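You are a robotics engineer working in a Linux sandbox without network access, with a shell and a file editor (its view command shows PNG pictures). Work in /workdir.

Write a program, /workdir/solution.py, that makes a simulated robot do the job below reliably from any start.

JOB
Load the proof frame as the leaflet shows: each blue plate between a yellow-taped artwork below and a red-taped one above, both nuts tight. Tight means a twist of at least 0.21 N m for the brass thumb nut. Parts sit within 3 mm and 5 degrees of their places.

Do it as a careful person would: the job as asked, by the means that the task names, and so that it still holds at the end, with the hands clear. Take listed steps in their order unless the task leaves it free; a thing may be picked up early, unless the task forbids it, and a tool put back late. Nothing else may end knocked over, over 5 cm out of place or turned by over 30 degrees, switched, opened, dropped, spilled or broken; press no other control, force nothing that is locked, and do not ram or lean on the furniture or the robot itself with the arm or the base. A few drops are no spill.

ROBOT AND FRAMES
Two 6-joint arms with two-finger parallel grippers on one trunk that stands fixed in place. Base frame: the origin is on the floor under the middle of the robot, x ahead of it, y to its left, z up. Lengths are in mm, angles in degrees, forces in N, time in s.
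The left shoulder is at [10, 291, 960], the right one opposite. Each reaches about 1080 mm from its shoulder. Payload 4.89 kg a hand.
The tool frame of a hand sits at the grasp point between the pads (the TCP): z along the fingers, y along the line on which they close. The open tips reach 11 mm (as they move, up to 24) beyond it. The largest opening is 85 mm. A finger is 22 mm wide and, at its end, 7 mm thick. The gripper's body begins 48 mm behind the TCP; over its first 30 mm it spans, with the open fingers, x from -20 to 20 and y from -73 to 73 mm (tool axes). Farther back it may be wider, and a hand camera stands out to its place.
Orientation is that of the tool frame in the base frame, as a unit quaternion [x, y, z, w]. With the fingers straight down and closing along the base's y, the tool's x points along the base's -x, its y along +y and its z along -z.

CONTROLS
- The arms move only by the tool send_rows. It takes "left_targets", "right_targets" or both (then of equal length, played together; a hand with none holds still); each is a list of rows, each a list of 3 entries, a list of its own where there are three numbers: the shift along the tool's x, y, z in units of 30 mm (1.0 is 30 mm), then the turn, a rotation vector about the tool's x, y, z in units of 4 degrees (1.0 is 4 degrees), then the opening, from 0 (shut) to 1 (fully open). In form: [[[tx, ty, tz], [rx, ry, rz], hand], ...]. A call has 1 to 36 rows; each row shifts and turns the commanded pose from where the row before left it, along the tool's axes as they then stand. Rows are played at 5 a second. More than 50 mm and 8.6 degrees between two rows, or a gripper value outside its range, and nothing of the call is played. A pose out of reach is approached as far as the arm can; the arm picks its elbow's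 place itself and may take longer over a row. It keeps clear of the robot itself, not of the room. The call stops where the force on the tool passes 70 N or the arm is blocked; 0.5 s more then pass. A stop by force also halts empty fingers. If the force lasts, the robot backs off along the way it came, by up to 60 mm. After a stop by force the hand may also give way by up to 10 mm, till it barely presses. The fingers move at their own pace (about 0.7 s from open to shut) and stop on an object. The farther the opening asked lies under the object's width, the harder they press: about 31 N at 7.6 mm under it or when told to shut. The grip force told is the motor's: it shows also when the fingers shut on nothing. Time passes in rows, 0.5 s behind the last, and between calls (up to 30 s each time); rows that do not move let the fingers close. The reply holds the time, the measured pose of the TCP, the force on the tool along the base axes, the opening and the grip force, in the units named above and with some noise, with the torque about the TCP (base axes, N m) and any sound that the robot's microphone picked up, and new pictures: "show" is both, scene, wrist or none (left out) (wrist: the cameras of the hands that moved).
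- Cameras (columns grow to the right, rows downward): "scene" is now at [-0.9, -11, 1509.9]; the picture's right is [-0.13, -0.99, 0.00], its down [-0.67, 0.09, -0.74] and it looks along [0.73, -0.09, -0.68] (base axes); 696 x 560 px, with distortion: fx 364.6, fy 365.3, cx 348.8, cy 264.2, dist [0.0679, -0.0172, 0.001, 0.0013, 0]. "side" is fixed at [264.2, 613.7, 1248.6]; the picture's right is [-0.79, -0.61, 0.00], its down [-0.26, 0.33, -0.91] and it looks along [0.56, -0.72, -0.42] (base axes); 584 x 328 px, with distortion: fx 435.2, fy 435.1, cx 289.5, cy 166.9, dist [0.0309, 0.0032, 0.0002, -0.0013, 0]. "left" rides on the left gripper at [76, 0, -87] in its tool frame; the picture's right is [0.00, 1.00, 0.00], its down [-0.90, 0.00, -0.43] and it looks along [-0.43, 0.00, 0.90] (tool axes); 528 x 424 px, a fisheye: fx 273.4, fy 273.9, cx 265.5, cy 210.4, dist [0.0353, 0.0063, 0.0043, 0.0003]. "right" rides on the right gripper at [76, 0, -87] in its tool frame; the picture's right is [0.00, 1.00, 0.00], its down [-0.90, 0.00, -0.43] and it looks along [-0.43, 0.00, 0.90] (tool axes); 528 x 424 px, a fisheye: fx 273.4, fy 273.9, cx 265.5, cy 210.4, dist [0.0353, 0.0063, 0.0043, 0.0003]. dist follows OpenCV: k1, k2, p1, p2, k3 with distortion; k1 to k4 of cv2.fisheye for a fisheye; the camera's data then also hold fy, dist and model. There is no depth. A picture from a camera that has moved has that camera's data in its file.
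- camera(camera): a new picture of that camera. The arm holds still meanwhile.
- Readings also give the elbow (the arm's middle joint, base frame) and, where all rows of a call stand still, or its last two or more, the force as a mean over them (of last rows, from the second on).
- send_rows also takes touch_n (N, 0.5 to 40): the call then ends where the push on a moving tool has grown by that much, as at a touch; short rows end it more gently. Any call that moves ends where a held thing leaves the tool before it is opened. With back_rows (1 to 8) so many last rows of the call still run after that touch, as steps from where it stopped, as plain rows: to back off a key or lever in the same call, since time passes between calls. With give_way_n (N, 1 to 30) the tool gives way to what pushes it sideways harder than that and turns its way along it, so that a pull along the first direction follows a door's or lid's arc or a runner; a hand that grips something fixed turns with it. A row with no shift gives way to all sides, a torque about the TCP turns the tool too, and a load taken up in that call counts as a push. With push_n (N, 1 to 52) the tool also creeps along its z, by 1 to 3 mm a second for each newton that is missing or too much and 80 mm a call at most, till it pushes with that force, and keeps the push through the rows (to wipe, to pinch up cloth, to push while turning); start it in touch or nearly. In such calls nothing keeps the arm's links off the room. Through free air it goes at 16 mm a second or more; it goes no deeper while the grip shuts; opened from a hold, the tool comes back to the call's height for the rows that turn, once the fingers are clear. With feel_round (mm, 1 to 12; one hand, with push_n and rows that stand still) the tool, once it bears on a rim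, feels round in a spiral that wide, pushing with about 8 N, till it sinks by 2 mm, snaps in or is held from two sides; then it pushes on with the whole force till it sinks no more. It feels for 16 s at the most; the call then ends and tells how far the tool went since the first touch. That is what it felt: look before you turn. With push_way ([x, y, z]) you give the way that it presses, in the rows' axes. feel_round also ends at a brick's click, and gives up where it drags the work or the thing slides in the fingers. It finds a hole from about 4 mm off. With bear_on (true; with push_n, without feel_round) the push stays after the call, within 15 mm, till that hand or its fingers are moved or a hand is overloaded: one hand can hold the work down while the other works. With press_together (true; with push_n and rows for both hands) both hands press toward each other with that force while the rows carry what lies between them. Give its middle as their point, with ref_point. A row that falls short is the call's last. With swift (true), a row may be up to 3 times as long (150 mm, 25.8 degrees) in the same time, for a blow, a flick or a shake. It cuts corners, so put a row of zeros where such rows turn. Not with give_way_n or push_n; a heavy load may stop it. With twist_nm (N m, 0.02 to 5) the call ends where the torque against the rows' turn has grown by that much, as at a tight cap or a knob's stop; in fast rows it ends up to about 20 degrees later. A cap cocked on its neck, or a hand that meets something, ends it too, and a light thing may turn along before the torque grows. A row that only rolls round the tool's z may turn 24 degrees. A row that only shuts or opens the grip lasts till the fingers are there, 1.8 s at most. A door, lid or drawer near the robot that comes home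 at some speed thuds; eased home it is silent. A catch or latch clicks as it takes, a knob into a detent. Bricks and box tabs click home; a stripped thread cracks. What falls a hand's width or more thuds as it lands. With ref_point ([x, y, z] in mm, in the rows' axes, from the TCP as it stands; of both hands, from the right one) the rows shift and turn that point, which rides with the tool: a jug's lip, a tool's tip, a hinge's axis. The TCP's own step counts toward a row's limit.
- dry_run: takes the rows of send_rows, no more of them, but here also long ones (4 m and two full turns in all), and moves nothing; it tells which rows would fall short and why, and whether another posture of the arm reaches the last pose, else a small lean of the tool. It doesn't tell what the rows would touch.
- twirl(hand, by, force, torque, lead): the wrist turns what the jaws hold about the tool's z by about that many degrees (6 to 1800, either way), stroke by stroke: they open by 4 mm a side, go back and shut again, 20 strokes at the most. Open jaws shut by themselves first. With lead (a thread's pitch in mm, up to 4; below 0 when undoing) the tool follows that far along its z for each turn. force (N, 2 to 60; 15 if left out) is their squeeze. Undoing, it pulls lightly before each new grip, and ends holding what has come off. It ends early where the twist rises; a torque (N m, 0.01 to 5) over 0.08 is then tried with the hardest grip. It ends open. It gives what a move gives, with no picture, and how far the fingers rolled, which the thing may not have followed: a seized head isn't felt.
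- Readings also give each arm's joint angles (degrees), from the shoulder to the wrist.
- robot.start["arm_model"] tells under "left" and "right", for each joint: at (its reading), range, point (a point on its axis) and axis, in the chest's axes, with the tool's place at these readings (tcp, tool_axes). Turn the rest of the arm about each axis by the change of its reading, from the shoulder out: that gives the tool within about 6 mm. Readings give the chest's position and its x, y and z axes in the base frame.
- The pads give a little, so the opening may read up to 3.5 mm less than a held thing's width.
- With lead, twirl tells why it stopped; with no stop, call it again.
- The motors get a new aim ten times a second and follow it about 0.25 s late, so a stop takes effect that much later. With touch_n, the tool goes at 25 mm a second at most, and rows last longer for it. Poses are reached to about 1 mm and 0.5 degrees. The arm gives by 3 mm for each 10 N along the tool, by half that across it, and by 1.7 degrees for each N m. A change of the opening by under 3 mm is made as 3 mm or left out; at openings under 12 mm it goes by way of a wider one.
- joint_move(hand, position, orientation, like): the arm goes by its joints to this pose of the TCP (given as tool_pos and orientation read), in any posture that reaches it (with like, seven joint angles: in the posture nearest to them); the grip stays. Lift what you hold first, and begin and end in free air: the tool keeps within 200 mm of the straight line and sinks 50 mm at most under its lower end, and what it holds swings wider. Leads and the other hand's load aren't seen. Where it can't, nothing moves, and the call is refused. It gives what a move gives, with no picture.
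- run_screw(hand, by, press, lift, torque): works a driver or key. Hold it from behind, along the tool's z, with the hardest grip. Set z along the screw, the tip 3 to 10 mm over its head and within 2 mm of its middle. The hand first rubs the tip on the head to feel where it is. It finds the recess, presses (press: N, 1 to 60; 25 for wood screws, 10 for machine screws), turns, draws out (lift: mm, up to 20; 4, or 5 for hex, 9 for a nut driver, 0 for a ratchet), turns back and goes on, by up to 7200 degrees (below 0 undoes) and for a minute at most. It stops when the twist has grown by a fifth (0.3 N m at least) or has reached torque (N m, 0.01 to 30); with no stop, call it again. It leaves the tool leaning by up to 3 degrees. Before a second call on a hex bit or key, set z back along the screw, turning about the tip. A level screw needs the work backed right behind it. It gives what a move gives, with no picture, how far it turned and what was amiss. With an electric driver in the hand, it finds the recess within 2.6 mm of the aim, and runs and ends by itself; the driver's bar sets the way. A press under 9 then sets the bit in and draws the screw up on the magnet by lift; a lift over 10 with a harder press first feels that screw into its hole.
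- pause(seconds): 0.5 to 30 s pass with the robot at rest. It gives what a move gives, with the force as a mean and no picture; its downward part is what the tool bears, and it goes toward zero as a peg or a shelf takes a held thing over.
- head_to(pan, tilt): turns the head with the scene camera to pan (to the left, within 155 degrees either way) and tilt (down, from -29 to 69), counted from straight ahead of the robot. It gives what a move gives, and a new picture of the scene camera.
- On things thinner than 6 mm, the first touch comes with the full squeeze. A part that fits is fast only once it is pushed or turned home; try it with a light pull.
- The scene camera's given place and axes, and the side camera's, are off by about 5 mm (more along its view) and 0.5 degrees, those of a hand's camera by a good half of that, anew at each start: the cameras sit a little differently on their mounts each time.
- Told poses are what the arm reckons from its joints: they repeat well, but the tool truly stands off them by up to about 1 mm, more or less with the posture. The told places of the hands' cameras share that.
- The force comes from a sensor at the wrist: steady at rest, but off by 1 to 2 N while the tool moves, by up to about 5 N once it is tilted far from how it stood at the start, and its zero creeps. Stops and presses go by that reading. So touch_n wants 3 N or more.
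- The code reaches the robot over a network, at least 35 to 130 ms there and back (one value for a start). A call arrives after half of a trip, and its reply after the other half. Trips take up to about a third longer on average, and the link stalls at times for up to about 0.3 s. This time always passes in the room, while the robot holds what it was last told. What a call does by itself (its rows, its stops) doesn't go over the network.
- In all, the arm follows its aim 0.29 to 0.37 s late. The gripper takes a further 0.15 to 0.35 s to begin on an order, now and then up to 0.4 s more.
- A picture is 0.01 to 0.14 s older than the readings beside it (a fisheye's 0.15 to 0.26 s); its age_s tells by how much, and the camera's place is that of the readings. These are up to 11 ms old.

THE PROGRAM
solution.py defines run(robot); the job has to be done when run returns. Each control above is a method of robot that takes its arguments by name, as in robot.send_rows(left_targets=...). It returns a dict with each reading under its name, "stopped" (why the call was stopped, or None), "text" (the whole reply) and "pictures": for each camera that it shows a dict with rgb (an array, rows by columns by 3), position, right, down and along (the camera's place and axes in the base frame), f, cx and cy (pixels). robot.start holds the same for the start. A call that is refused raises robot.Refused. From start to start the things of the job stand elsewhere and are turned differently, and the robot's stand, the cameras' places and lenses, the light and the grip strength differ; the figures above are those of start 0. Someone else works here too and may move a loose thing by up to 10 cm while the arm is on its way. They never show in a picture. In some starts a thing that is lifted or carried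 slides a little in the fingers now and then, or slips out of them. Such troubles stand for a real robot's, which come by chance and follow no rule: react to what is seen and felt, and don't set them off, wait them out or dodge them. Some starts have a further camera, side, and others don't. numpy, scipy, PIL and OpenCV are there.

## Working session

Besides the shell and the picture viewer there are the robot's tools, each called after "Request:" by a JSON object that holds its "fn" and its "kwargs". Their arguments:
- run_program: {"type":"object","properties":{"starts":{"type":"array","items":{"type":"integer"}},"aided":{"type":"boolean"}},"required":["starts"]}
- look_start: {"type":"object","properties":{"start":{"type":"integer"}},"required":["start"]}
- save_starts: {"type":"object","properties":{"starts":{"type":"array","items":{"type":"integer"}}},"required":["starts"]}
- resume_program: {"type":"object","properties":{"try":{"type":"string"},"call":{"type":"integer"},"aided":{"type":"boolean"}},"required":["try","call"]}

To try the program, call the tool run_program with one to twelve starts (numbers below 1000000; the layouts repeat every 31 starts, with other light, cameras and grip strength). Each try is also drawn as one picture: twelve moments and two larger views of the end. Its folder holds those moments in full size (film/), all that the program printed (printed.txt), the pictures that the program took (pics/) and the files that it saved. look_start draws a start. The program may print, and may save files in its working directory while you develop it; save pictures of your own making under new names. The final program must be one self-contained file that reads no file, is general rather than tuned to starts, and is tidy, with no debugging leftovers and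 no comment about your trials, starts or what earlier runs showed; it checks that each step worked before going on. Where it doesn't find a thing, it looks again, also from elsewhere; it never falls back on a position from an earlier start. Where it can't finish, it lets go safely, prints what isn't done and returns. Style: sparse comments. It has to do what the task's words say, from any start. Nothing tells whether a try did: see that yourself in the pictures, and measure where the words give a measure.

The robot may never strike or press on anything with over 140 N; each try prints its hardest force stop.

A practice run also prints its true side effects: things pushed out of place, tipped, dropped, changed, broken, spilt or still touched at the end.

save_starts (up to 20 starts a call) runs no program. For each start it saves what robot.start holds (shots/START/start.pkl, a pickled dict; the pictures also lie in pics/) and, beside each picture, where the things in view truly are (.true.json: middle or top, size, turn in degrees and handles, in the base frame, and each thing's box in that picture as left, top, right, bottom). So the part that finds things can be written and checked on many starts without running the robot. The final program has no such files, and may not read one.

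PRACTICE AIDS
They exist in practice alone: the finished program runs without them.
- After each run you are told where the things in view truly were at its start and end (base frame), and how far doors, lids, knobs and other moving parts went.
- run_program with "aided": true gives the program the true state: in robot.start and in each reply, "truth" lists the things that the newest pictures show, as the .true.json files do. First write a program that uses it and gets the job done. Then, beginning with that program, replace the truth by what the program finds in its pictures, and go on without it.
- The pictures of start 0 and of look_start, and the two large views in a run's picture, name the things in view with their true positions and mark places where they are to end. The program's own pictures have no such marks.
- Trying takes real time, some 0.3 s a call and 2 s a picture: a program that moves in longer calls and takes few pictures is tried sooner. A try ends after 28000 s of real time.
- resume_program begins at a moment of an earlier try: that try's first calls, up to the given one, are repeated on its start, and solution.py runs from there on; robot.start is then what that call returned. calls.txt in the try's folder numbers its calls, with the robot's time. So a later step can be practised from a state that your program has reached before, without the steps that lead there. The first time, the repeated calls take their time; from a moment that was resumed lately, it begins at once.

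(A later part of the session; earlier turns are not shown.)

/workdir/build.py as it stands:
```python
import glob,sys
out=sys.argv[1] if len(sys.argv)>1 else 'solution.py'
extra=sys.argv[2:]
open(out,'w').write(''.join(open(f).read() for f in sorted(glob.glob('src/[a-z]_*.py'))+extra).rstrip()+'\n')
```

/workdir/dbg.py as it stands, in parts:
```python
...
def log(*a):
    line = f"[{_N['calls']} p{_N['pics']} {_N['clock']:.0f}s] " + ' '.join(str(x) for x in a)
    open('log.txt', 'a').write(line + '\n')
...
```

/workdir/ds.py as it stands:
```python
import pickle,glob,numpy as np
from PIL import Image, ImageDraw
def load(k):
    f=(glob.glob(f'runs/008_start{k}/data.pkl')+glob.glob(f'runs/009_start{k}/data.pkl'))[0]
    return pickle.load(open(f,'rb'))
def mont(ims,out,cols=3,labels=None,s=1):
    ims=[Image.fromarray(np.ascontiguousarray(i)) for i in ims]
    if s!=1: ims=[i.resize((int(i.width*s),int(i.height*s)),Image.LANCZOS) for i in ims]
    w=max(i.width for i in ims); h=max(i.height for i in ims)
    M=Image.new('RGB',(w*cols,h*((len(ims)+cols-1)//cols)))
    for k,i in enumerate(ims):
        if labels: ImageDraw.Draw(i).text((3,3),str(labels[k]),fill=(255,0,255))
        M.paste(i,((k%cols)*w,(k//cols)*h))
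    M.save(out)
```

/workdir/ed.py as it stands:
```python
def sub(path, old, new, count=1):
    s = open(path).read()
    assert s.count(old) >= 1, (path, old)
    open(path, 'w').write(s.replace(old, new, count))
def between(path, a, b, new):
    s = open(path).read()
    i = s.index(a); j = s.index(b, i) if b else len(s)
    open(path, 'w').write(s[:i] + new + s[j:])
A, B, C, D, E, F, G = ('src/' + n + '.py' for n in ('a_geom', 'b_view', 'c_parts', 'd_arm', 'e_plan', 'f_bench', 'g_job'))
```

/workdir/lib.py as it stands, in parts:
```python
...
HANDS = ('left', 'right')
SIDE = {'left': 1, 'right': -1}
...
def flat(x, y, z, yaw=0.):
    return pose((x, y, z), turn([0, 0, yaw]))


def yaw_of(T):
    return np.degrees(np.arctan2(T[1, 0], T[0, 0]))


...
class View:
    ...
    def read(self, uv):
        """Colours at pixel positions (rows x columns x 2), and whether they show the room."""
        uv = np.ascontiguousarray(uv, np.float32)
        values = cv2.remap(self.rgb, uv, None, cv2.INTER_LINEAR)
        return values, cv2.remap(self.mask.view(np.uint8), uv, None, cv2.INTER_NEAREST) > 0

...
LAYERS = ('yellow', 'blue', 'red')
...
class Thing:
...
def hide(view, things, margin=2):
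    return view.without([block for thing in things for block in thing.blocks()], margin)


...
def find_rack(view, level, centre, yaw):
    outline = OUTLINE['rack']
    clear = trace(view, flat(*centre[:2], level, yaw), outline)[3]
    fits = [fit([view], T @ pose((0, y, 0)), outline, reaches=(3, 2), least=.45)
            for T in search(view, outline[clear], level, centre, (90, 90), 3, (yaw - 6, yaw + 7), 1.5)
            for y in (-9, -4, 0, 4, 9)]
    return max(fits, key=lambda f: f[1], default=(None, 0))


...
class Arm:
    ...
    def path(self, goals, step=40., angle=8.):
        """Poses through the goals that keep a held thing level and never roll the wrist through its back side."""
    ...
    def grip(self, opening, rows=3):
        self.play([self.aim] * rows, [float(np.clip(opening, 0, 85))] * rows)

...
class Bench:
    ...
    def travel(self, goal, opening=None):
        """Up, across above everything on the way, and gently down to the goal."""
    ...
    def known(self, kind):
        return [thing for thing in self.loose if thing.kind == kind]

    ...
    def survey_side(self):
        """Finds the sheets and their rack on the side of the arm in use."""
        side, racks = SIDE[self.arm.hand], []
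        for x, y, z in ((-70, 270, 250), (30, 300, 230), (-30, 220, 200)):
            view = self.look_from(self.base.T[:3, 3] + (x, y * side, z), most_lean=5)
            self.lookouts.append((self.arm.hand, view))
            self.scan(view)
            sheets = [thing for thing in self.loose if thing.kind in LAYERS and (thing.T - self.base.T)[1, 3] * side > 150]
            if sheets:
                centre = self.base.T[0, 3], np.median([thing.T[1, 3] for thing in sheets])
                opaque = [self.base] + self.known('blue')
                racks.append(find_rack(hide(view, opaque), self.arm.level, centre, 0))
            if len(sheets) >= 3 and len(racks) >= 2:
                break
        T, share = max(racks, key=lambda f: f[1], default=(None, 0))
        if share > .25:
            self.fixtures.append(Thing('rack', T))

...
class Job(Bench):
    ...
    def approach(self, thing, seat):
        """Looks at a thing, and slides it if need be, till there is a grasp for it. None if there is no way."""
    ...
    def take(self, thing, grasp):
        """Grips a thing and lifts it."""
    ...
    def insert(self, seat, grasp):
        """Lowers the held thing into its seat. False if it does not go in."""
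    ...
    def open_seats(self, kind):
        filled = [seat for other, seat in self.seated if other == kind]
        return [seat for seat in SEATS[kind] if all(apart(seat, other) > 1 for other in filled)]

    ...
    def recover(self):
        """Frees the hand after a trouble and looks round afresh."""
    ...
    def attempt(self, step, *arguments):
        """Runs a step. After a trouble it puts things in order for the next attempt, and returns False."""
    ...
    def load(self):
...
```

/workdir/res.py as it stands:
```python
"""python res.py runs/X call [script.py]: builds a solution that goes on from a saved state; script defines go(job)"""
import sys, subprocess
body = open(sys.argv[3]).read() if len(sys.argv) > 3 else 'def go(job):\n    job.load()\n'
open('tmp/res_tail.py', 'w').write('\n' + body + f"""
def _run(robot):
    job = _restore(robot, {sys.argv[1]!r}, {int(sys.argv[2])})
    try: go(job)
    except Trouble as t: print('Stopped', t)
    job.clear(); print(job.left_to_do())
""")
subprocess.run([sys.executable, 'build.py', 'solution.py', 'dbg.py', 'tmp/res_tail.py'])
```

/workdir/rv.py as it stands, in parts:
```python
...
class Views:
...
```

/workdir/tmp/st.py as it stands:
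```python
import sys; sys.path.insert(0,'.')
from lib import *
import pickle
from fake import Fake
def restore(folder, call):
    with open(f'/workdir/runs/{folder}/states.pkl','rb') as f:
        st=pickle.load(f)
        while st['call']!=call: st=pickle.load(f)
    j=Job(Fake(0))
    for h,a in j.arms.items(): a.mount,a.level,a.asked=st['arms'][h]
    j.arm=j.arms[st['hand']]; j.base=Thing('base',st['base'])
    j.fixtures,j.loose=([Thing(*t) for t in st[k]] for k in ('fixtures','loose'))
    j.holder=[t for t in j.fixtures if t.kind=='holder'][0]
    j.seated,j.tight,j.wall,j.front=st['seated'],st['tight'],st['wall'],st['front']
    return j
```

```bash
cd /workdir && cat tmp/go_one.py tmp/go_stage.py; cat inject.py; cat tmp/last.py; cat cl.sh lg.sh; ls shots/0 shots/0/pics; nproc
```

```text
def go(job):
    job.stage = next(kind for kind in SEATS if job.open_seats(kind))
    job.last_seen = job.arm.T[:3, 3]
    count = len(job.open_seats(job.stage))
    for _ in range(5):
        if len(job.open_seats(job.stage)) == count:
            job.attempt(job.bring, job.stage)
def go(job):
    job.stage = next(kind for kind in SEATS if job.open_seats(kind))
    job.last_seen = job.arm.T[:3, 3]
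    for _ in range(7):
        if job.open_seats(job.stage):
            job.attempt(job.bring, job.stage)

# test harness: lets held things fall
_rng = None; _TAKES = collections.Counter(); _ARMED = [None]
_take0 = Job.take
def _take(self, thing, seat):
    global _rng
    if _rng is None: _rng = np.random.default_rng(int(self.base.T[0, 3] * 10 + self.base.T[1, 3]) + _SEED)
    key = thing.kind, len(self.open_seats(thing.kind)); _ARMED[0] = None
    drop = _TAKES[key] == 0 and _rng.random() < _CHANCE.get(thing.kind, 0)
    _TAKES[key] += 1
    _take0(self, thing, seat)
    if drop: _ARMED[0] = 'lift' if _rng.random() < .15 else 'carry'
Job.take = _take
_move0 = Arm.move
def _move(self, *goals, step=40., rest=0, **options):
    if _ARMED[0] and self.held:
        way = self.path(goals, step); far = apart(way[-1], self.aim) > 40
        if far or _ARMED[0] == 'lift':
            k = int(_rng.uniform(0, len(way) - .5)) if _ARMED[0] == 'carry' else 0
            _ARMED[0] = None; way = (way + [way[-1]] * 4)[:k + 4]; asked = self.asked
            self.play(way, [asked] * k + [min(85, self.opening + 20)] * 4); self.grip(0, 5)
            log('INJECTED DROP', self.held.kind, self.T[:3, 3])
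            raise Trouble('dropped')
    return _move0(self, *goals, step=step, rest=rest, **options)
Arm.move = _move
if _KINDS:
    for _k in list(SEATS):
        if _k not in _KINDS: SEATS[_k] = []
    Job.slack_nuts = lambda s: []
import sys; sys.path.insert(0,'.')
from rv import *
import ds,re
ims=[];lab=[]
for a in sys.argv[1:]:
    run,p=a.split(':'); V=Views('runs/'+run); ims.append(V.rgb(int(p))); lab.append(a)
ds.mont(ims,'tmp/m.png',min(3,len(ims)),lab,s=1 if len(ims)<=6 else .8)
#!/bin/bash
# cl.sh run: short log
W=${W:-190} ./lg.sh $1 ${2:-0} ${3:-9999} | grep -v -E " (find|refit) nut " | awk '{k=$0; sub(/^\[[^]]*\] /,"",k); if(k!=p)print; p=k}' | head -${N:-36}
#!/bin/bash
# lg.sh run from to [pattern]: compact log
awk -v a=$2 -v b=$3 '{c=substr($1,2)+0} c>=a && c<=b' runs/$1/log.txt | grep -E "${4:-.}" | grep -v "  base True" | sed -E 's/ +/ /g; s/ [0-9]+s\]/]/; s/stopped in row ([0-9]+) \([a-z ]+\): /r\1 /; s/the force on the tool changed by as much as was asked.*/touch/; s/; the commanded.*//; s/send_rows //; s/-0\.([] ])/0\1/g; s/\.0([] ,])/\1/g; s/([0-9])\.([] ])/\1\2/g' | cut -c1-${W:-175}
shots/0:
pics
start.pkl

shots/0/pics:
000_left.json
000_left.png
000_left.true.json
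000_right.json
000_right.png
000_right.true.json
000_scene.json
000_scene.png
000_scene.true.json
000_side.json
000_side.png
000_side.true.json
2
```

```bash
cd /workdir && cat rv.py && for r in runs/0{16,17,22,24,34,35}_start*; do echo -n "$r: "; grep -h " survey " $r/log.txt | head -1 | tr ';' '\n' | grep -E "stand|rack" | sed -E 's/.*(stand|rack)/\1/; s/ +/ /g; s/ t0.0//' | tr '\n' ' '; echo; done
```

```text
"""load views of a run: V=views('runs/016_start0'); V[p] -> View"""
import glob,json,pickle,numpy as np
from PIL import Image
from lib import *
class Views:
    def __init__(s,run):
        s.files=[f for f in sorted(glob.glob(run+'/pics/*.png')) if '/000_' not in f]; s.meta={}
        with open(run+'/views.pkl','rb') as f:
            while True:
                try: m=pickle.load(f); s.meta[m[0]]=m
                except EOFError: break
        s.files=s.files[len(s.files)-max(s.meta):] if len(s.files)>max(s.meta) else s.files
    def rgb(s,p): return np.array(Image.open(s.files[p-1]).convert('RGB'))
    def __getitem__(s,p):
        d=json.load(open(s.files[p-1][:-3]+'json')); d['rgb']=s.rgb(p)
        if p not in s.meta: return View(d)
        m=s.meta[p]; return View(d,m[2],m[3],m[4])
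if __name__=='__main__':
    import sys,ds
    V=Views(sys.argv[1]); ps=[int(a) for a in sys.argv[2:]]
    ds.mont([V.rgb(p) for p in ps],'tmp/m.png',min(3,len(ps)),ps,s=1 if len(ps)<=4 else .8)
runs/016_start0: stand [ 939.9 -149.5 739.6] y-89.9 rack [ 804.7 -484.7 739.6] y0.1 rack [804. 184.5 740.2] y-0.1 
runs/016_start1: stand [ 940.1 -150. 739. ] y-90.1 rack [ 805.4 -485.1 739. ] y-0.1 rack [804.6 184.6 739.9] y0.1 
runs/017_start2: stand [940.2 -99.3 739.9] y-90.0 rack [ 804.6 -434.6 739.9] y-0.1 rack [813.5 235.8 739.9] y0.0 
runs/017_start3: stand [940.3 -99.8 739.8] y-89.9 rack [ 822.3 -435.3 739.8] y0.0 rack [804.5 234.9 739.8] y0.4 
runs/017_start4: stand [ 940. -149.7 738.7] y-89.9 rack [ 806.1 -485.1 738.7] y-0.0 rack [805.6 185.4 738.7] y0.1 
runs/017_start6: stand [ 990.4 -199.5 739.9] y-90.0 rack [ 855.1 -535.2 739.9] y-0.0 rack [854.3 135.5 739.9] y0.2 
runs/022_start11: stand [ 940.1 -249. 740.1] y-89.9 rack [ 805.7 -584.8 740.1] y0.1 rack [804. 84.9 740.1] y0.1 
runs/022_start15: stand [ 941.2 -250.3 741.2] y-90.1 rack [ 804.6 -585.3 741.2] y-0.2 rack [805.1 84.6 741.2] y-0.0 
runs/022_start3: stand [ 940.8 -100.1 739.6] y-89.9 rack [ 822.9 -435.6 739.6] y-0.0 rack [804.3 234.8 739.6] y0.2 
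runs/022_start4: stand [ 940. -149.5 740.8] y-90.2 rack [ 805. -484.8 740.8] y-0.1 rack [804.5 185.2 740.8] y-0.1 
runs/022_start7: stand [ 940.6 -150.3 739.7] y-90.0 rack [ 805.3 -485.7 739.7] y-0.1 rack [803.3 185.2 739.7] y0.3 
runs/022_start9: stand [989.9 -99.9 739. ] y-90.1 rack [ 855.6 -435.3 739. ] y-0.1 rack [854.3 234.5 739. ] y0.0 
runs/024_start1: stand [ 940.2 -149.1 738.7] y-90.0 rack [ 804.8 -484.3 738.7] y0.1 rack [804.7 184.8 738.7] y0.0 
runs/024_start10: stand [ 940.2 -151.1 740.2] y-90.1 rack [ 857.2 -594.2 740.2] y-0.2 rack [812.1 185.3 740.2] y-0.1 
runs/024_start11: stand [ 940.1 -249.9 740.8] y-90.0 rack [ 805.2 -585.4 740.8] y0.1 rack [805.2 85.2 740.8] y-0.1 
runs/024_start5: stand [ 940.6 -200.8 740.9] y-89.8 rack [ 805.2 -536.4 740.9] y-0.1 rack [804.7 135.2 740.9] y-0.1 
runs/024_start8: stand [ 940.2 -149.7 740.3] y-90.1 rack [ 818.6 -485.1 740.3] y-0.1 rack [805.3 184.6 740.3] y-0.0 
runs/024_start9: stand [989.4 -99.2 739.6] y-90.0 rack [ 855. -434.9 739.6] y-0.0 rack [855.7 234.8 739.6] y-0.1 
runs/034_start0: stand [ 939.8 -150.1 739. ] y-89.9 rack [ 804.4 -484.6 739. ] y0.2 rack [817.9 184.7 739. ] y0.0 
runs/034_start12: stand [ 940.6 -150.9 740.4] y-90.1 rack [ 805.5 -486.2 740.4] y-0.3 rack [804.5 185.2 740.4] y0.1 
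runs/034_start13: stand [ 940.3 -150.7 739.5] y-90.0 rack [ 798.3 -593.7 739.5] y-0.1 rack [803.8 185. 739.5] y0.1 
runs/034_start14: stand [ 939.9 -200.1 739.8] y-90.0 rack [ 804.3 -535.5 739.8] y0.1 rack [805.1 135.2 739.8] y-0.0 
runs/034_start15: stand [ 941. -250.5 740.5] y-90.0 rack [ 805.1 -585.9 740.5] y-0.0 rack [804.7 84.9 740.5] y0.0 
runs/034_start2: stand [940.3 -99.4 740.2] y-90.0 rack [ 804.7 -434.7 740.2] y0.0 rack [813.2 235.8 740.2] y0.0 
runs/034_start4: stand [ 940.2 -149.1 740.8] y-89.8 rack [ 805.2 -485.5 740.8] y0.0 rack [804.9 184.6 740.8] y-0.0 
runs/034_start6: stand [ 990. -200.1 739.8] y-89.9 rack [ 856. -535.5 739.8] y-0.1 rack [854.7 134.9 739.8] y0.1 
runs/035_start33: stand [ 940.6 -100. 740.6] y-90.0 rack [ 804.4 -434.6 740.6] y-0.0 rack [812.1 235.7 740.6] y0.1 
runs/035_start38: stand [ 940. -148.8 740.6] y-89.7 rack [ 805.8 -484.6 740.6] y0.1 rack [804. 185. 740.6] y-0.2 
runs/035_start44: stand [ 940. -150.2 739.5] y-90.0 rack [ 797.4 -593.3 739.5] y-0.1 rack [804.4 184.8 739.5] y-0.3 
runs/035_start5: stand [ 940.4 -200.4 739.9] y-90.1 rack [ 804.7 -535.8 739.9] y-0.1 rack [804.4 134.6 739.9] y-0.1 
```

```bash
cd /workdir && python build.py lib.py && grep -h " survey " runs/035_start44/log.txt runs/024_start10/log.txt | sed -E 's/ +/ /g; s/ t0.0//g' | tr ';' '\n' | grep -v -E "leaflet|holder" | tr '\n' ';'; ./lg.sh 035_start44 0 60 | head -12; python tmp/last.py 035_start44:8 035_start44:9 035_start44:10 024_start10:8 024_start10:9 024_start10:10
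```

```text
 stand [ 940. -150.2 739.5] y-90.0; rack [ 797.4 -593.3 739.5] y-0.1; rack [804.4 184.8 739.5] y-0.3; lid [ 940. -150.2 753.5] y90.0; meter [ 655.6 -236.8 739.5] y0.0; blue [ 689.5 -505.7 752.4] y-81.5 t0.6; nut [ 725.7 -380.5 739.5] y0.0; yellow [ 926.2 -504. 752.5] y-91.9 t0.6; red [ 820.9 -498.1 752.5] y-89.6 t0.2; nut [ 699.9 -163.1 739.5] y0.0; yellow [689.1 206. 752.9] y-89.5 t0.6; blue [811.1 168.2 754. ] y-90.2 t1.1; red [893.3 163.6 753.3] y-88.8 t0.3; stand [ 940.2 -151.1 740.2] y-90.1; rack [ 857.2 -594.2 740.2] y-0.2; rack [812.1 185.3 740.2] y-0.1; lid [ 940.2 -151.1 754.2] y89.9; blue [ 675.3 -503.7 751.5] y-92.9 t0.9; yellow [ 934.6 -502.4 753.3] y-89.4 t0.1; red [ 805.1 -486.1 752.7] y-90.1 t0.5; meter [ 657.9 -127.7 740.2] y0.0; nut [ 719.1 -201.2 740.2] y0.0; yellow [688. 167.7 753.2] y-88.1 t0.7; blue [783.3 169.9 753.8] y-95.0 t1.3; red [922.3 164. 754.2] y-89.3 t0.1;[3 p1] find base ['[ 814.2 -144.1 740 ] y-92.8 t0 s0.88']
[13 p6] find base ['[ 826.4 -138.1 740 ] y-92.6 t0 s0.90', '[ 827.5 -112.1 740 ] y-92.6 t0 s0.65']
[13 p6] calibrated right [ 78.8 0.2 -89.6] base [ 823.3 -138.5 739.7] y-92.4 t0.0
[15 p7] find lid ['[ 940 -150.2 753.7] y90 t0 s0.80']
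[15 p7] find holder ['[700.2 -40.4 739.7] y90.1 t0 s0.96']
[17 p8] refit nut [ 699.5 -162.7 739.7] y0 t0 d [-1.4 0.9 0 ] [0 0 0] 0.0
[17 p8] refit nut [ 724.2 -380.8 739.7] y0 t0 d [-2.1 -0.4 0 ] [0 0 0] 1.0
[19 p9] refit nut [ 725.7 -380.6 739.7] y0 t0 d [1.6 0.2 0 ] [0 0 0] 1.0
[19 p9] refit red [ 820.9 -498.1 752.7] y-89.6 t0.1 d [-0.5 1.5 0.4] [ 0.1 -0.1 0.1] 1.0
[30 p14] find base ['[ 819.4 -143.5 740 ] y-92.2 t0 s0.72', '[ 820.4 -115.5 740 ] y-92.2 t0 s0.60']
[30 p14] calibrated left [ 73.7 3.5 -90.1] base [ 822.7 -138.3 739.5] y-92.5 t0.0
[32 p15] refit meter [ 655.8 -237 739.5] y0 t0 d [ 0.2 -0.2 0 ] [0 0 0] 0.84
```

View /workdir/tmp/m.png

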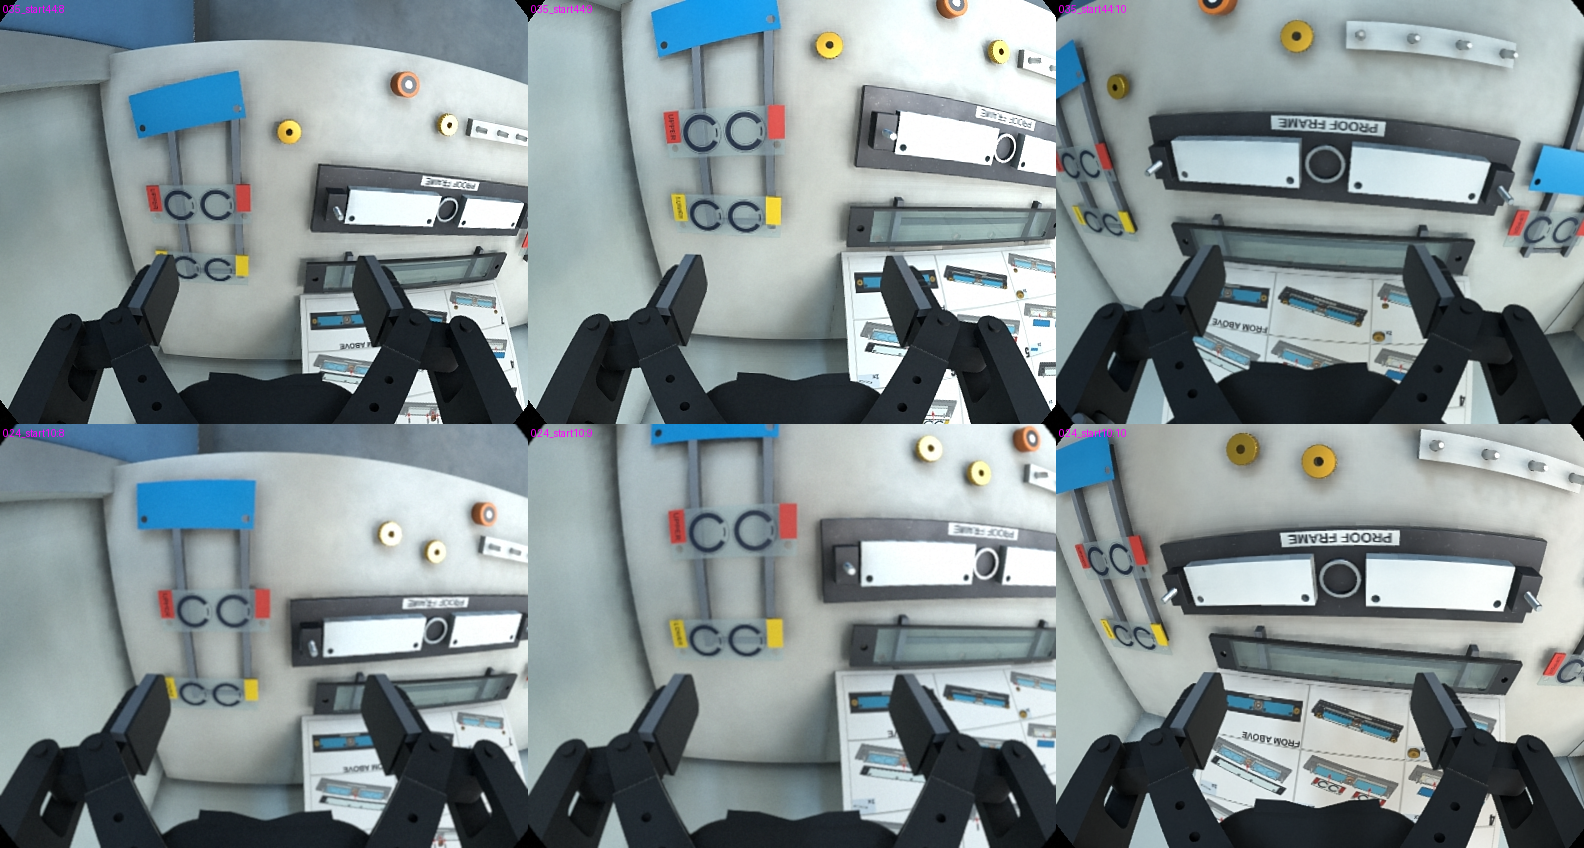

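```bash
cd /workdir && cp -r src old/src_v6 && python - <<'E'
from ed import *
sub(C, "level, centre, (90, 90), 3,", "level, centre, (90, 32), 3,")
E
python build.py lib.py && cat > tmp/t_rack.py <<'E'
import sys; sys.path.insert(0,'.')
from rv import *
import re,glob
for run in sorted(sum((glob.glob(f'runs/0{k}_start*') for k in (22,24,34,35)),[])):
    V=Views(run)
    with open(run+'/states.pkl','rb') as f: st=pickle.load(f)
    base=Thing('base',st['base']); loose=[Thing(*t) for t in st['loose']]
    stand=[t[1] for t in st['fixtures'] if t[0]=='stand'][0]
    out=[]
    looks=st.get('looks') or []
    for hand in HANDS:
        side=SIDE[hand]
        ps=[p for p,m in V.meta.items() if p<20 and m[1]==hand and (m[2][1,3]-base.T[1,3])*side>200][:3]
        sheets=[t for t in loose if t.kind in LAYERS and (t.T-base.T)[1,3]*side>150]
        centre=base.T[0,3],np.median([t.T[1,3] for t in sheets])
        for p in ps:
            T,s=find_rack(hide(V[p],[base]+[t for t in loose if t.kind=='blue']),st['arms'][hand][1],centre,0)
            e=(T-stand)[:2,3]-(-135,335*side) if T is not None else (0,0)
            out.append(f'{hand[0]}{p} ({e[0]:.0f},{e[1]:.0f}) {s:.2f}')
    print(run[5:],*out,sep=' | ')
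E
time python tmp/t_rack.py
```

```text
022_start11 | l15 (-1,-1) 0.73 | l16 (-1,-1) 0.59 | r8 (1,-1) 0.67 | r9 (1,-1) 0.62
022_start15 | l15 (-1,-0) 0.75 | l16 (-1,0) 0.61 | r8 (-1,-4) 0.45 | r9 (-2,-0) 0.56
022_start3 | l15 (-2,-0) 0.72 | l16 (-1,-0) 0.69 | r8 (17,-1) 0.46 | r9 (13,-0) 0.38
022_start4 | l15 (-0,-0) 0.78 | l16 (0,-0) 0.70 | r8 (-0,-0) 0.46 | r9 (1,-0) 0.43
022_start7 | r13 (-0,-0) 0.45 | r14 (-0,-0) 0.39
022_start9 | l15 (-1,-1) 0.39 | l16 (0,-1) 0.39 | r8 (1,-0) 0.47 | r9 (-0,-0) 0.41
024_start1 | l15 (-1,-1) 0.54 | l16 (-1,-1) 0.64 | r8 (-0,-0) 0.49 | r9 (-0,-1) 0.46
024_start10 | l15 (7,1) 0.55 | l16 (-0,2) 0.53 | r8 (-11,0) 0.29 | r9 (18,-9) 0.22
024_start11 | l15 (0,0) 0.74 | l16 (-0,1) 0.59 | r8 (0,-0) 0.67 | r9 (1,-0) 0.62
024_start5 | l15 (-1,1) 0.50 | l16 (-8,1) 0.32 | r8 (-0,-1) 0.33 | r9 (1,-0) 0.28 | r17 (0,1) 0.15
024_start8 | l15 (-1,-1) 0.66 | l16 (0,-1) 0.73 | r8 (13,-0) 0.33 | r9 (12,-0) 0.29
024_start9 | l15 (-0,-1) 0.44 | l16 (1,-1) 0.47 | r8 (1,-1) 0.48 | r9 (1,-1) 0.40
034_start0 | l15 (-21,-0) 0.48 | l16 (9,-0) 0.46 | r8 (-0,1) 0.32 | r9 (-8,1) 0.25 | r17 (1,0) 0.21
034_start12 | l15 (-1,1) 0.63 | l16 (-0,-8) 0.52 | r8 (-0,-0) 0.45 | r9 (-6,0) 0.34
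034_start13 | l15 (-1,1) 0.53 | l16 (-1,0) 0.50 | r8 (15,-0) 0.42 | r9 (11,0) 0.34
034_start14 | l15 (-0,0) 0.49 | l16 (0,0) 0.58 | r8 (-1,-0) 0.58 | r9 (-1,-0) 0.49
034_start15 | l15 (-1,0) 0.74 | l16 (-1,1) 0.61 | r8 (-1,-0) 0.56 | r9 (-2,0) 0.55
034_start2 | l15 (8,0) 0.54 | l16 (4,-0) 0.52 | r8 (-1,-0) 0.53 | r9 (-0,-1) 0.51
034_start4 | l15 (-0,-1) 0.79 | l16 (-0,-1) 0.68 | r8 (-1,-1) 0.45 | r9 (-0,-1) 0.49
034_start6 | l15 (-0,-0) 0.69 | l16 (-0,0) 0.58 | r8 (0,0) 0.44 | r9 (1,-0) 0.45
035_start33 | l15 (9,1) 0.52 | l16 (7,1) 0.52 | r8 (-1,-0) 0.43 | r9 (-1,0) 0.37
035_start38 | l15 (-1,-1) 0.78 | l16 (-1,-2) 0.56 | r8 (1,-1) 0.43 | r9 (-46,-1) 0.24
035_start44 | l15 (-0,-0) 0.59 | l16 (-1,0) 0.62 | r8 (11,-1) 0.42 | r9 (11,-0) 0.39
035_start5 | l15 (-1,0) 0.52 | l16 (-7,0) 0.36 | r8 (-1,-0) 0.35 | r9 (-7,-0) 0.21 | r17 (0,0) 0.15
real	0m27.436s
user	0m26.660s
sys	0m0.547s
```

```bash
cd /workdir && python - <<'E'
from ed import *
sub(F, "        if share > .25:\n            self.fixtures.append(Thing('rack', T))", "        if share > .15:\n            self.fixtures.append(Thing('rack', T))")
E
cat > tmp/go_blue.py <<'E'
def go(job):
    job.stage = 'blue'
    for t in job.fixtures:
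        if t.kind == 'rack' and t.T[1, 3] < -300: t.T[:2, 3] = 805, -485
    thing = min(job.known('blue'), key=lambda t: t.T[1, 3])
    seat = job.open_seats('blue')[0]
    job.wanted = thing
    job.take(thing, job.approach(thing, seat))
    arm = job.arm
    goal = flat(715, -310, arm.level + 40, -75) @ arm.hold
    job.travel(goal)
    arm.grip(76, 5); arm.grip(0, 5)
    job.last_seen = job.arm.T[:3, 3]
    try: job.recover()
    except Trouble as t: log(t)
    for _ in range(7):
        if job.open_seats(job.stage):
            job.attempt(job.bring, job.stage)
E
./cl.sh 035_start44 150 175 | head; python - <<'E'
import sys; sys.path.insert(0,'.'); sys.path.insert(0,'tmp')
from st import *
j=restore('035_start44',162)
for t in j.loose: print(t.kind, t.T[:3,3].round(), round(yaw_of(t.T)))
E
python res.py runs/035_start44 162 tmp/go_blue.py
```

```text
[153 p42] refit yellow [688.9 205.6 784.3] y-89.5 t0.2 d [ 0 -0.1 0.1] [-0.7 -0.1 0 ] 1.0
[153 p42] took yellow op 56 hold [ 6.7 0 13 ]
[157 p43] refit yellow [827.3 -43.7 803.5] y-92.1 t0.1 d [ 0 0 0.1] [ 0.2 0 0 ] 1.0
[159 p43] {'touch_n': 4.5} [827.2, -50, 781.9] F [-0.4, 0, 0.4] op 56 r17 touch
[159 p43] insert True err [-0.6 0.5 0.3] [ 0.1 0.1 -0.3]
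[162 p44] refit yellow [827.6 -43.2 768.8] y-92.5 t0.3 d [-0.4 0.6 0.1] [ 0.3 0 -0.1] 1.0
[162 p44] lies_right yellow True [-0.4 0.6 0.1]
[162 p44] == bring blue
[162 p44] plan blue [ 689.5 -505.7 752.5] y-81.5 t0.6 -> right c45 [ 687.9 -494.7 768.6] y99 l[-3 19.8] o70 hold[-11 -0.1 16.2] goal [ 819 -233.4 771.7] y-92.4 t0 end [ 819.4 -222.4 787.9] y
[165 p45] refit blue [ 691.2 -505 753.5] y-81.5 t0.6 d [-0.4 1.7 0.9] [0.8 1 0 ] 1.0
lid [ 940. -150.  754.] 90
blue [ 689. -506.  753.] -81
nut [ 726. -381.  740.] 0
red [ 821. -498.  753.] -90
nut [ 700. -163.  740.] 0
blue [811. 168. 754.] -90
red [893. 164. 753.] -89
```

```bash
cd /workdir && sed -i 's/flat(715, -310,/flat(716, -275,/' tmp/go_blue.py && python res.py runs/035_start44 162 tmp/go_blue.py
```

```text
(no output)
```

Request:
{"fn": "resume_program", "kwargs": {"try": "035_start44", "call": 162}}

```text
start 44: the program ran to its end; ended at 487 s after 88 calls; force stops 0; side effects: none; picture: runs/054_start44/film.png
truly, at the start (base frame, mm): proof frame base middle [823.0, -138.0, 771.0], turned -92.0 degrees; yellow-taped lower artwork middle [689.0, 206.0, 755.0], turned -89.0 degrees; red-taped upper artwork middle [893.0, 164.0, 755.0], turned -89.0 degrees; small blue test plate middle [811.0, 168.0, 754.0], turned -90.0 degrees; register pin middle [700.0, 27.0, 757.0], turned -90.0 degrees; register pin middle [700.0, -18.0, 757.0], turned -90.0 degrees; yellow-taped lower artwork middle [926.0, -503.0, 755.0], turned -92.0 degrees; red-taped upper artwork middle [821.0, -497.0, 755.0], turned -90.0 degrees; small blue test plate middle [691.0, -505.0, 754.0], turned -81.0 degrees; register pin middle [700.0, -63.0, 757.0], turned -90.0 degrees; register pin middle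 [700.0, -108.0, 757.0], turned -90.0 degrees; orange light meter middle [657.0, -237.0, 750.0], turned -58.0 degrees; clear pressure lid middle [940.0, -150.0, 758.0], turned -90.0 degrees; brass thumb nut middle [701.0, -163.0, 747.0], turned -46.0 degrees; brass thumb nut middle [726.0, -380.0, 747.0], turned -96.0 degrees
truly, at the end (base frame, mm): proof frame base middle [823.0, -138.0, 771.0], turned -92.0 degrees; yellow-taped lower artwork middle [827.0, -43.0, 770.0], turned -92.0 degrees; red-taped upper artwork middle [893.0, 164.0, 755.0], turned -89.0 degrees; small blue test plate middle [827.0, -42.0, 772.0], turned -92.0 degrees; register pin middle [845.0, 18.0, 770.0], turned -167.0 degrees; register pin middle [840.0, -104.0, 770.0], turned -48.0 degrees; yellow-taped lower artwork middle [819.0, -233.0, 770.0], turned -92.0 degrees; red-taped upper artwork middle [821.0, -497.0, 755.0], turned -90.0 degrees; small blue test plate middle [819.0, -233.0, 772.0], turned -92.0 degrees; register pin middle [838.0, -173.0, 770.0], turned -137.0 degrees; register pin middle [833.0, -294.0, 770.0], turned -61.0 degrees; orange light meter middle [823.0, -138.0, 763.0], turned 30.0 degrees; clear pressure lid middle [940.0, -150.0, 758.0], turned -90.0 degrees; brass thumb nut middle [701.0, -163.0, 747.0], turned -46.0 degrees; brass thumb nut middle [726.0, -380.0, 747.0], turned -98.0 degrees; red mesh tin middle [755.0, 690.0, 749.0], turned -90.0 degrees
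['2 x red-taped artwork', '1 x lid', '2 x thumb nut', 'tightening 2 x thumb nut']
```

```bash
cd /workdir && N=50 ./cl.sh 054_start44 172 260
```

```text
[175 p4] refit blue [ 691.7 -504.8 783.4] y-81.5 t0.4 d [ 0.5 -0.1 -0.1] [ 0.4 -0.4 0.1] 0.99
[175 p4] took blue op 56 hold [-11 0.3 16.8]
[178 p4] RECOVER
[182 p5] find blue ['[ 715.9 -274.8 739.3] y-74.6 t0.7 s1.00']
[182 p5] find red ['[ 821.3 -499.1 752.6] y-89.7 t0.7 s0.99']
[182 p5] == bring blue
[184 p6] PUSH blue [ 715.9 -274.8 739.3] y-74.6 t0.7 -> right [ 743.9 -236 765.9] y15 l[-21.2 -5.8] goal [ 672.9 -301.6 739.7] y-39.2 t0.0
[186 p7] refit blue [ 716.2 -274.9 739.4] y-74.6 t0.5 d [0.1 0.2 0.1] [ 0.2 0 0.1] 1.0
[186 p7] PUSH blue [ 716.2 -274.9 739.4] y-74.6 t0.5 -> right [ 744.2 -236 765.9] y15 l[-21.2 -5.9] goal [ 673.2 -301.6 739.7] y-39.2 t0.0
[190 p7] {'touch_n': 3} [744.4, -236.4, 766.2] F [0.1, 0.1, 1.9] op 0 r6 touch
[195 p8] refit blue [ 670 -303.7 739.5] y-44.8 t0.5 d [-1.1 -3.6 -0.2] [-0.5 -0.1 -5.6] 1.0
[195 p8] PUSH blue [ 670 -303.7 739.5] y-44.8 t0.5 -> right [ 675 -256.1 765.9] y-135 l[-15.5 -15.6] goal [ 648.7 -337.6 739.7] y-17 t0.0
[199 p8] {'touch_n': 3} [674.7, -256.1, 766.3] F [-0.2, 0.6, 2.4] op 0 r6 touch
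[204 p9] refit blue [ 647.3 -338.9 739.1] y-19.1 t0.6 d [-0.9 -1.6 -0.6] [-0.6 -0.1 -2.1] 1.0
[204 p9] PUSH blue [ 647.3 -338.9 739.1] y-19.1 t0.6 -> right [ 688.8 -395.1 765.9] y51 l[13.9 17.1] goal [ 649.5 -328.3 739.7] y-5 t0.0
[208 p9] {'touch_n': 3} [689.7, -394.8, 766.3] F [-0.8, -0.3, 0.4] op 0 r7 touch
[213 p10] refit blue [ 648.5 -328.2 739.2] y-6.1 t0.5 d [-1 0.1 -0.5] [-0.5 -0.2 -1 ] 1.0
[213 p10] plan blue [ 648.5 -328.2 739.2] y-6.1 t0.5 -> right c77 [ 590.2 -322 757.8] y-6 l[-15.9 1.7] o70 hold[-58.5 -0.2 18.8] goal [ 715 -484.9 753.7] y-90.1 t0 end [ 714.9 -426.4 772.5] 
[220 p11] refit blue [ 648.7 -329 769.5] y-6.5 t0.4 d [ 0.1 -0.4 0.6] [ 0.9 0 -0.5] 0.98
[220 p11] refit blue [ 648.7 -329 769.5] y-6.5 t0.4 d [ 0.1 -0.4 0.6] [ 0.9 0 -0.5] 0.97
[220 p11] took blue op 56 hold [-59.3 0.1 18.3]
[223 p12] refit blue [ 819.6 -232.6 807.1] y-92.4 t0.6 d [-0.5 0 0.1] [0 0.2 0 ] 0.99
[225 p12] {'touch_n': 4.5} [821.9, -174.4, 791.6] F [-0.6, 0.1, -1.1] op 56 r17 touch
[225 p12] insert True err [-0.2 0.4 1.9] [0 0.1 0.1]
[228 p13] refit blue [ 819.4 -233.6 771.6] y-92.3 t0.4 d [-0.1 0.1 -0.1] [-0.3 -0.1 0.2] 0.9
[228 p13] lies_right blue True [-0.1 0.1 -0.1]
[228 p13] == bring blue
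[228 p13] plan blue [811.1 168.2 754.2] y-90.2 t1.1 -> left c33 [811.1 175.2 767.5] y90 l[0 0] o70 hold[-6.8 0.2 13.4] goal [827.5 -43.9 771.7] y-92.5 t0 end [828 -37.1 785.1] y88 l[ 0.8 -0.
[232 p14] refit blue [811.5 168.1 753.7] y-90.2 t0.1 d [ 0.2 0.4 -0.3] [-0.8 0.9 0.1] 1.0
[232 p14] plan blue [811.5 168.1 753.7] y-90.2 t0.1 -> left c25 [811.5 175 767.5] y90 l[0 0] o70 hold[-7 0 13.8] goal [827.5 -43.9 771.5] y-92.5 t0 end [827.8 -36.8 785.3] y88 l[0.1 0.1]
[240 p15] refit blue [811.3 168.1 783.8] y-90.2 t0.8 d [-0.1 0 0 ] [-0.5 0.1 0 ] 0.99
[240 p15] refit blue [811.3 168.1 783.8] y-90.2 t0.8 d [-0.1 0 0 ] [-0.5 0.1 0 ] 1.0
[240 p15] took blue op 56 hold [-7 -0.1 13.7]
[244 p16] refit blue [827.1 -44.1 807.2] y-92.6 t0.6 d [0.1 0 0.3] [ 0.1 -0.1 0 ] 0.96
[246 p16] {'touch_n': 4.5} [827.4, -35.8, 790.7] F [0.6, 0.9, 0.9] op 56 r15 touch
[246 p16] insert True err [-1 -0.4 5.8] [0 0.1 -0.2]
[249 p17] refit blue [826.7 -42.4 772 ] y-92.8 t1.5 d [-0.8 0.2 0.5] [-1.5 0 -0.3] 0.86
[249 p17] lies_right blue True [-0.8 0.2 0.5]
[250 p17] end 200 cpu 19
```

```bash
cd /workdir && awk 'length > 120 {print FILENAME":"FNR": "length}' src/*.py | tr '\n' ' '; cat build.py; python - <<'E'
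import ast,re,glob
src=''.join(open(f).read() for f in sorted(glob.glob('src/*.py')))
t=ast.parse(src)
names=[n.name for n in ast.walk(t) if isinstance(n,(ast.FunctionDef,ast.ClassDef))]+[x.id for n in t.body if isinstance(n,ast.Assign) for tt in n.targets for x in ast.walk(tt) if isinstance(x,ast.Name)]+[a.asname or a.name for n in t.body if isinstance(n,(ast.Import,ast.ImportFrom)) for a in n.names]
print([n for n in names if len(re.findall(r'\b'+re.escape(n)+r'\b',src))<2])
attrs=set(re.findall(r'self\.(\w+)',src))
print([a for a in attrs if len(re.findall(r'\.'+a+r'\b',src))<2 and len(re.findall(r'\b'+a+r'\b',src))<2])
E
```

```text
src/c_parts.py:53: 123 src/c_parts.py:159: 121 src/c_parts.py:160: 127 src/c_round.py:165: 125 src/e_plan.py:10: 127 src/e_plan.py:257: 122 src/e_plan.py:272: 123 src/e_plan.py:279: 127 src/f_bench.py:183: 121 src/f_bench.py:235: 123 src/f_bench.py:238: 121 src/f_bench.py:257: 123 src/f_bench.py:308: 122 src/g_job.py:247: 123 src/g_job.py:324: 123 import glob,sys
out=sys.argv[1] if len(sys.argv)>1 else 'solution.py'
extra=sys.argv[2:]
open(out,'w').write(''.join(open(f).read() for f in sorted(glob.glob('src/[a-z]_*.py'))+extra).rstrip()+'\n')
['run']
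[]
```

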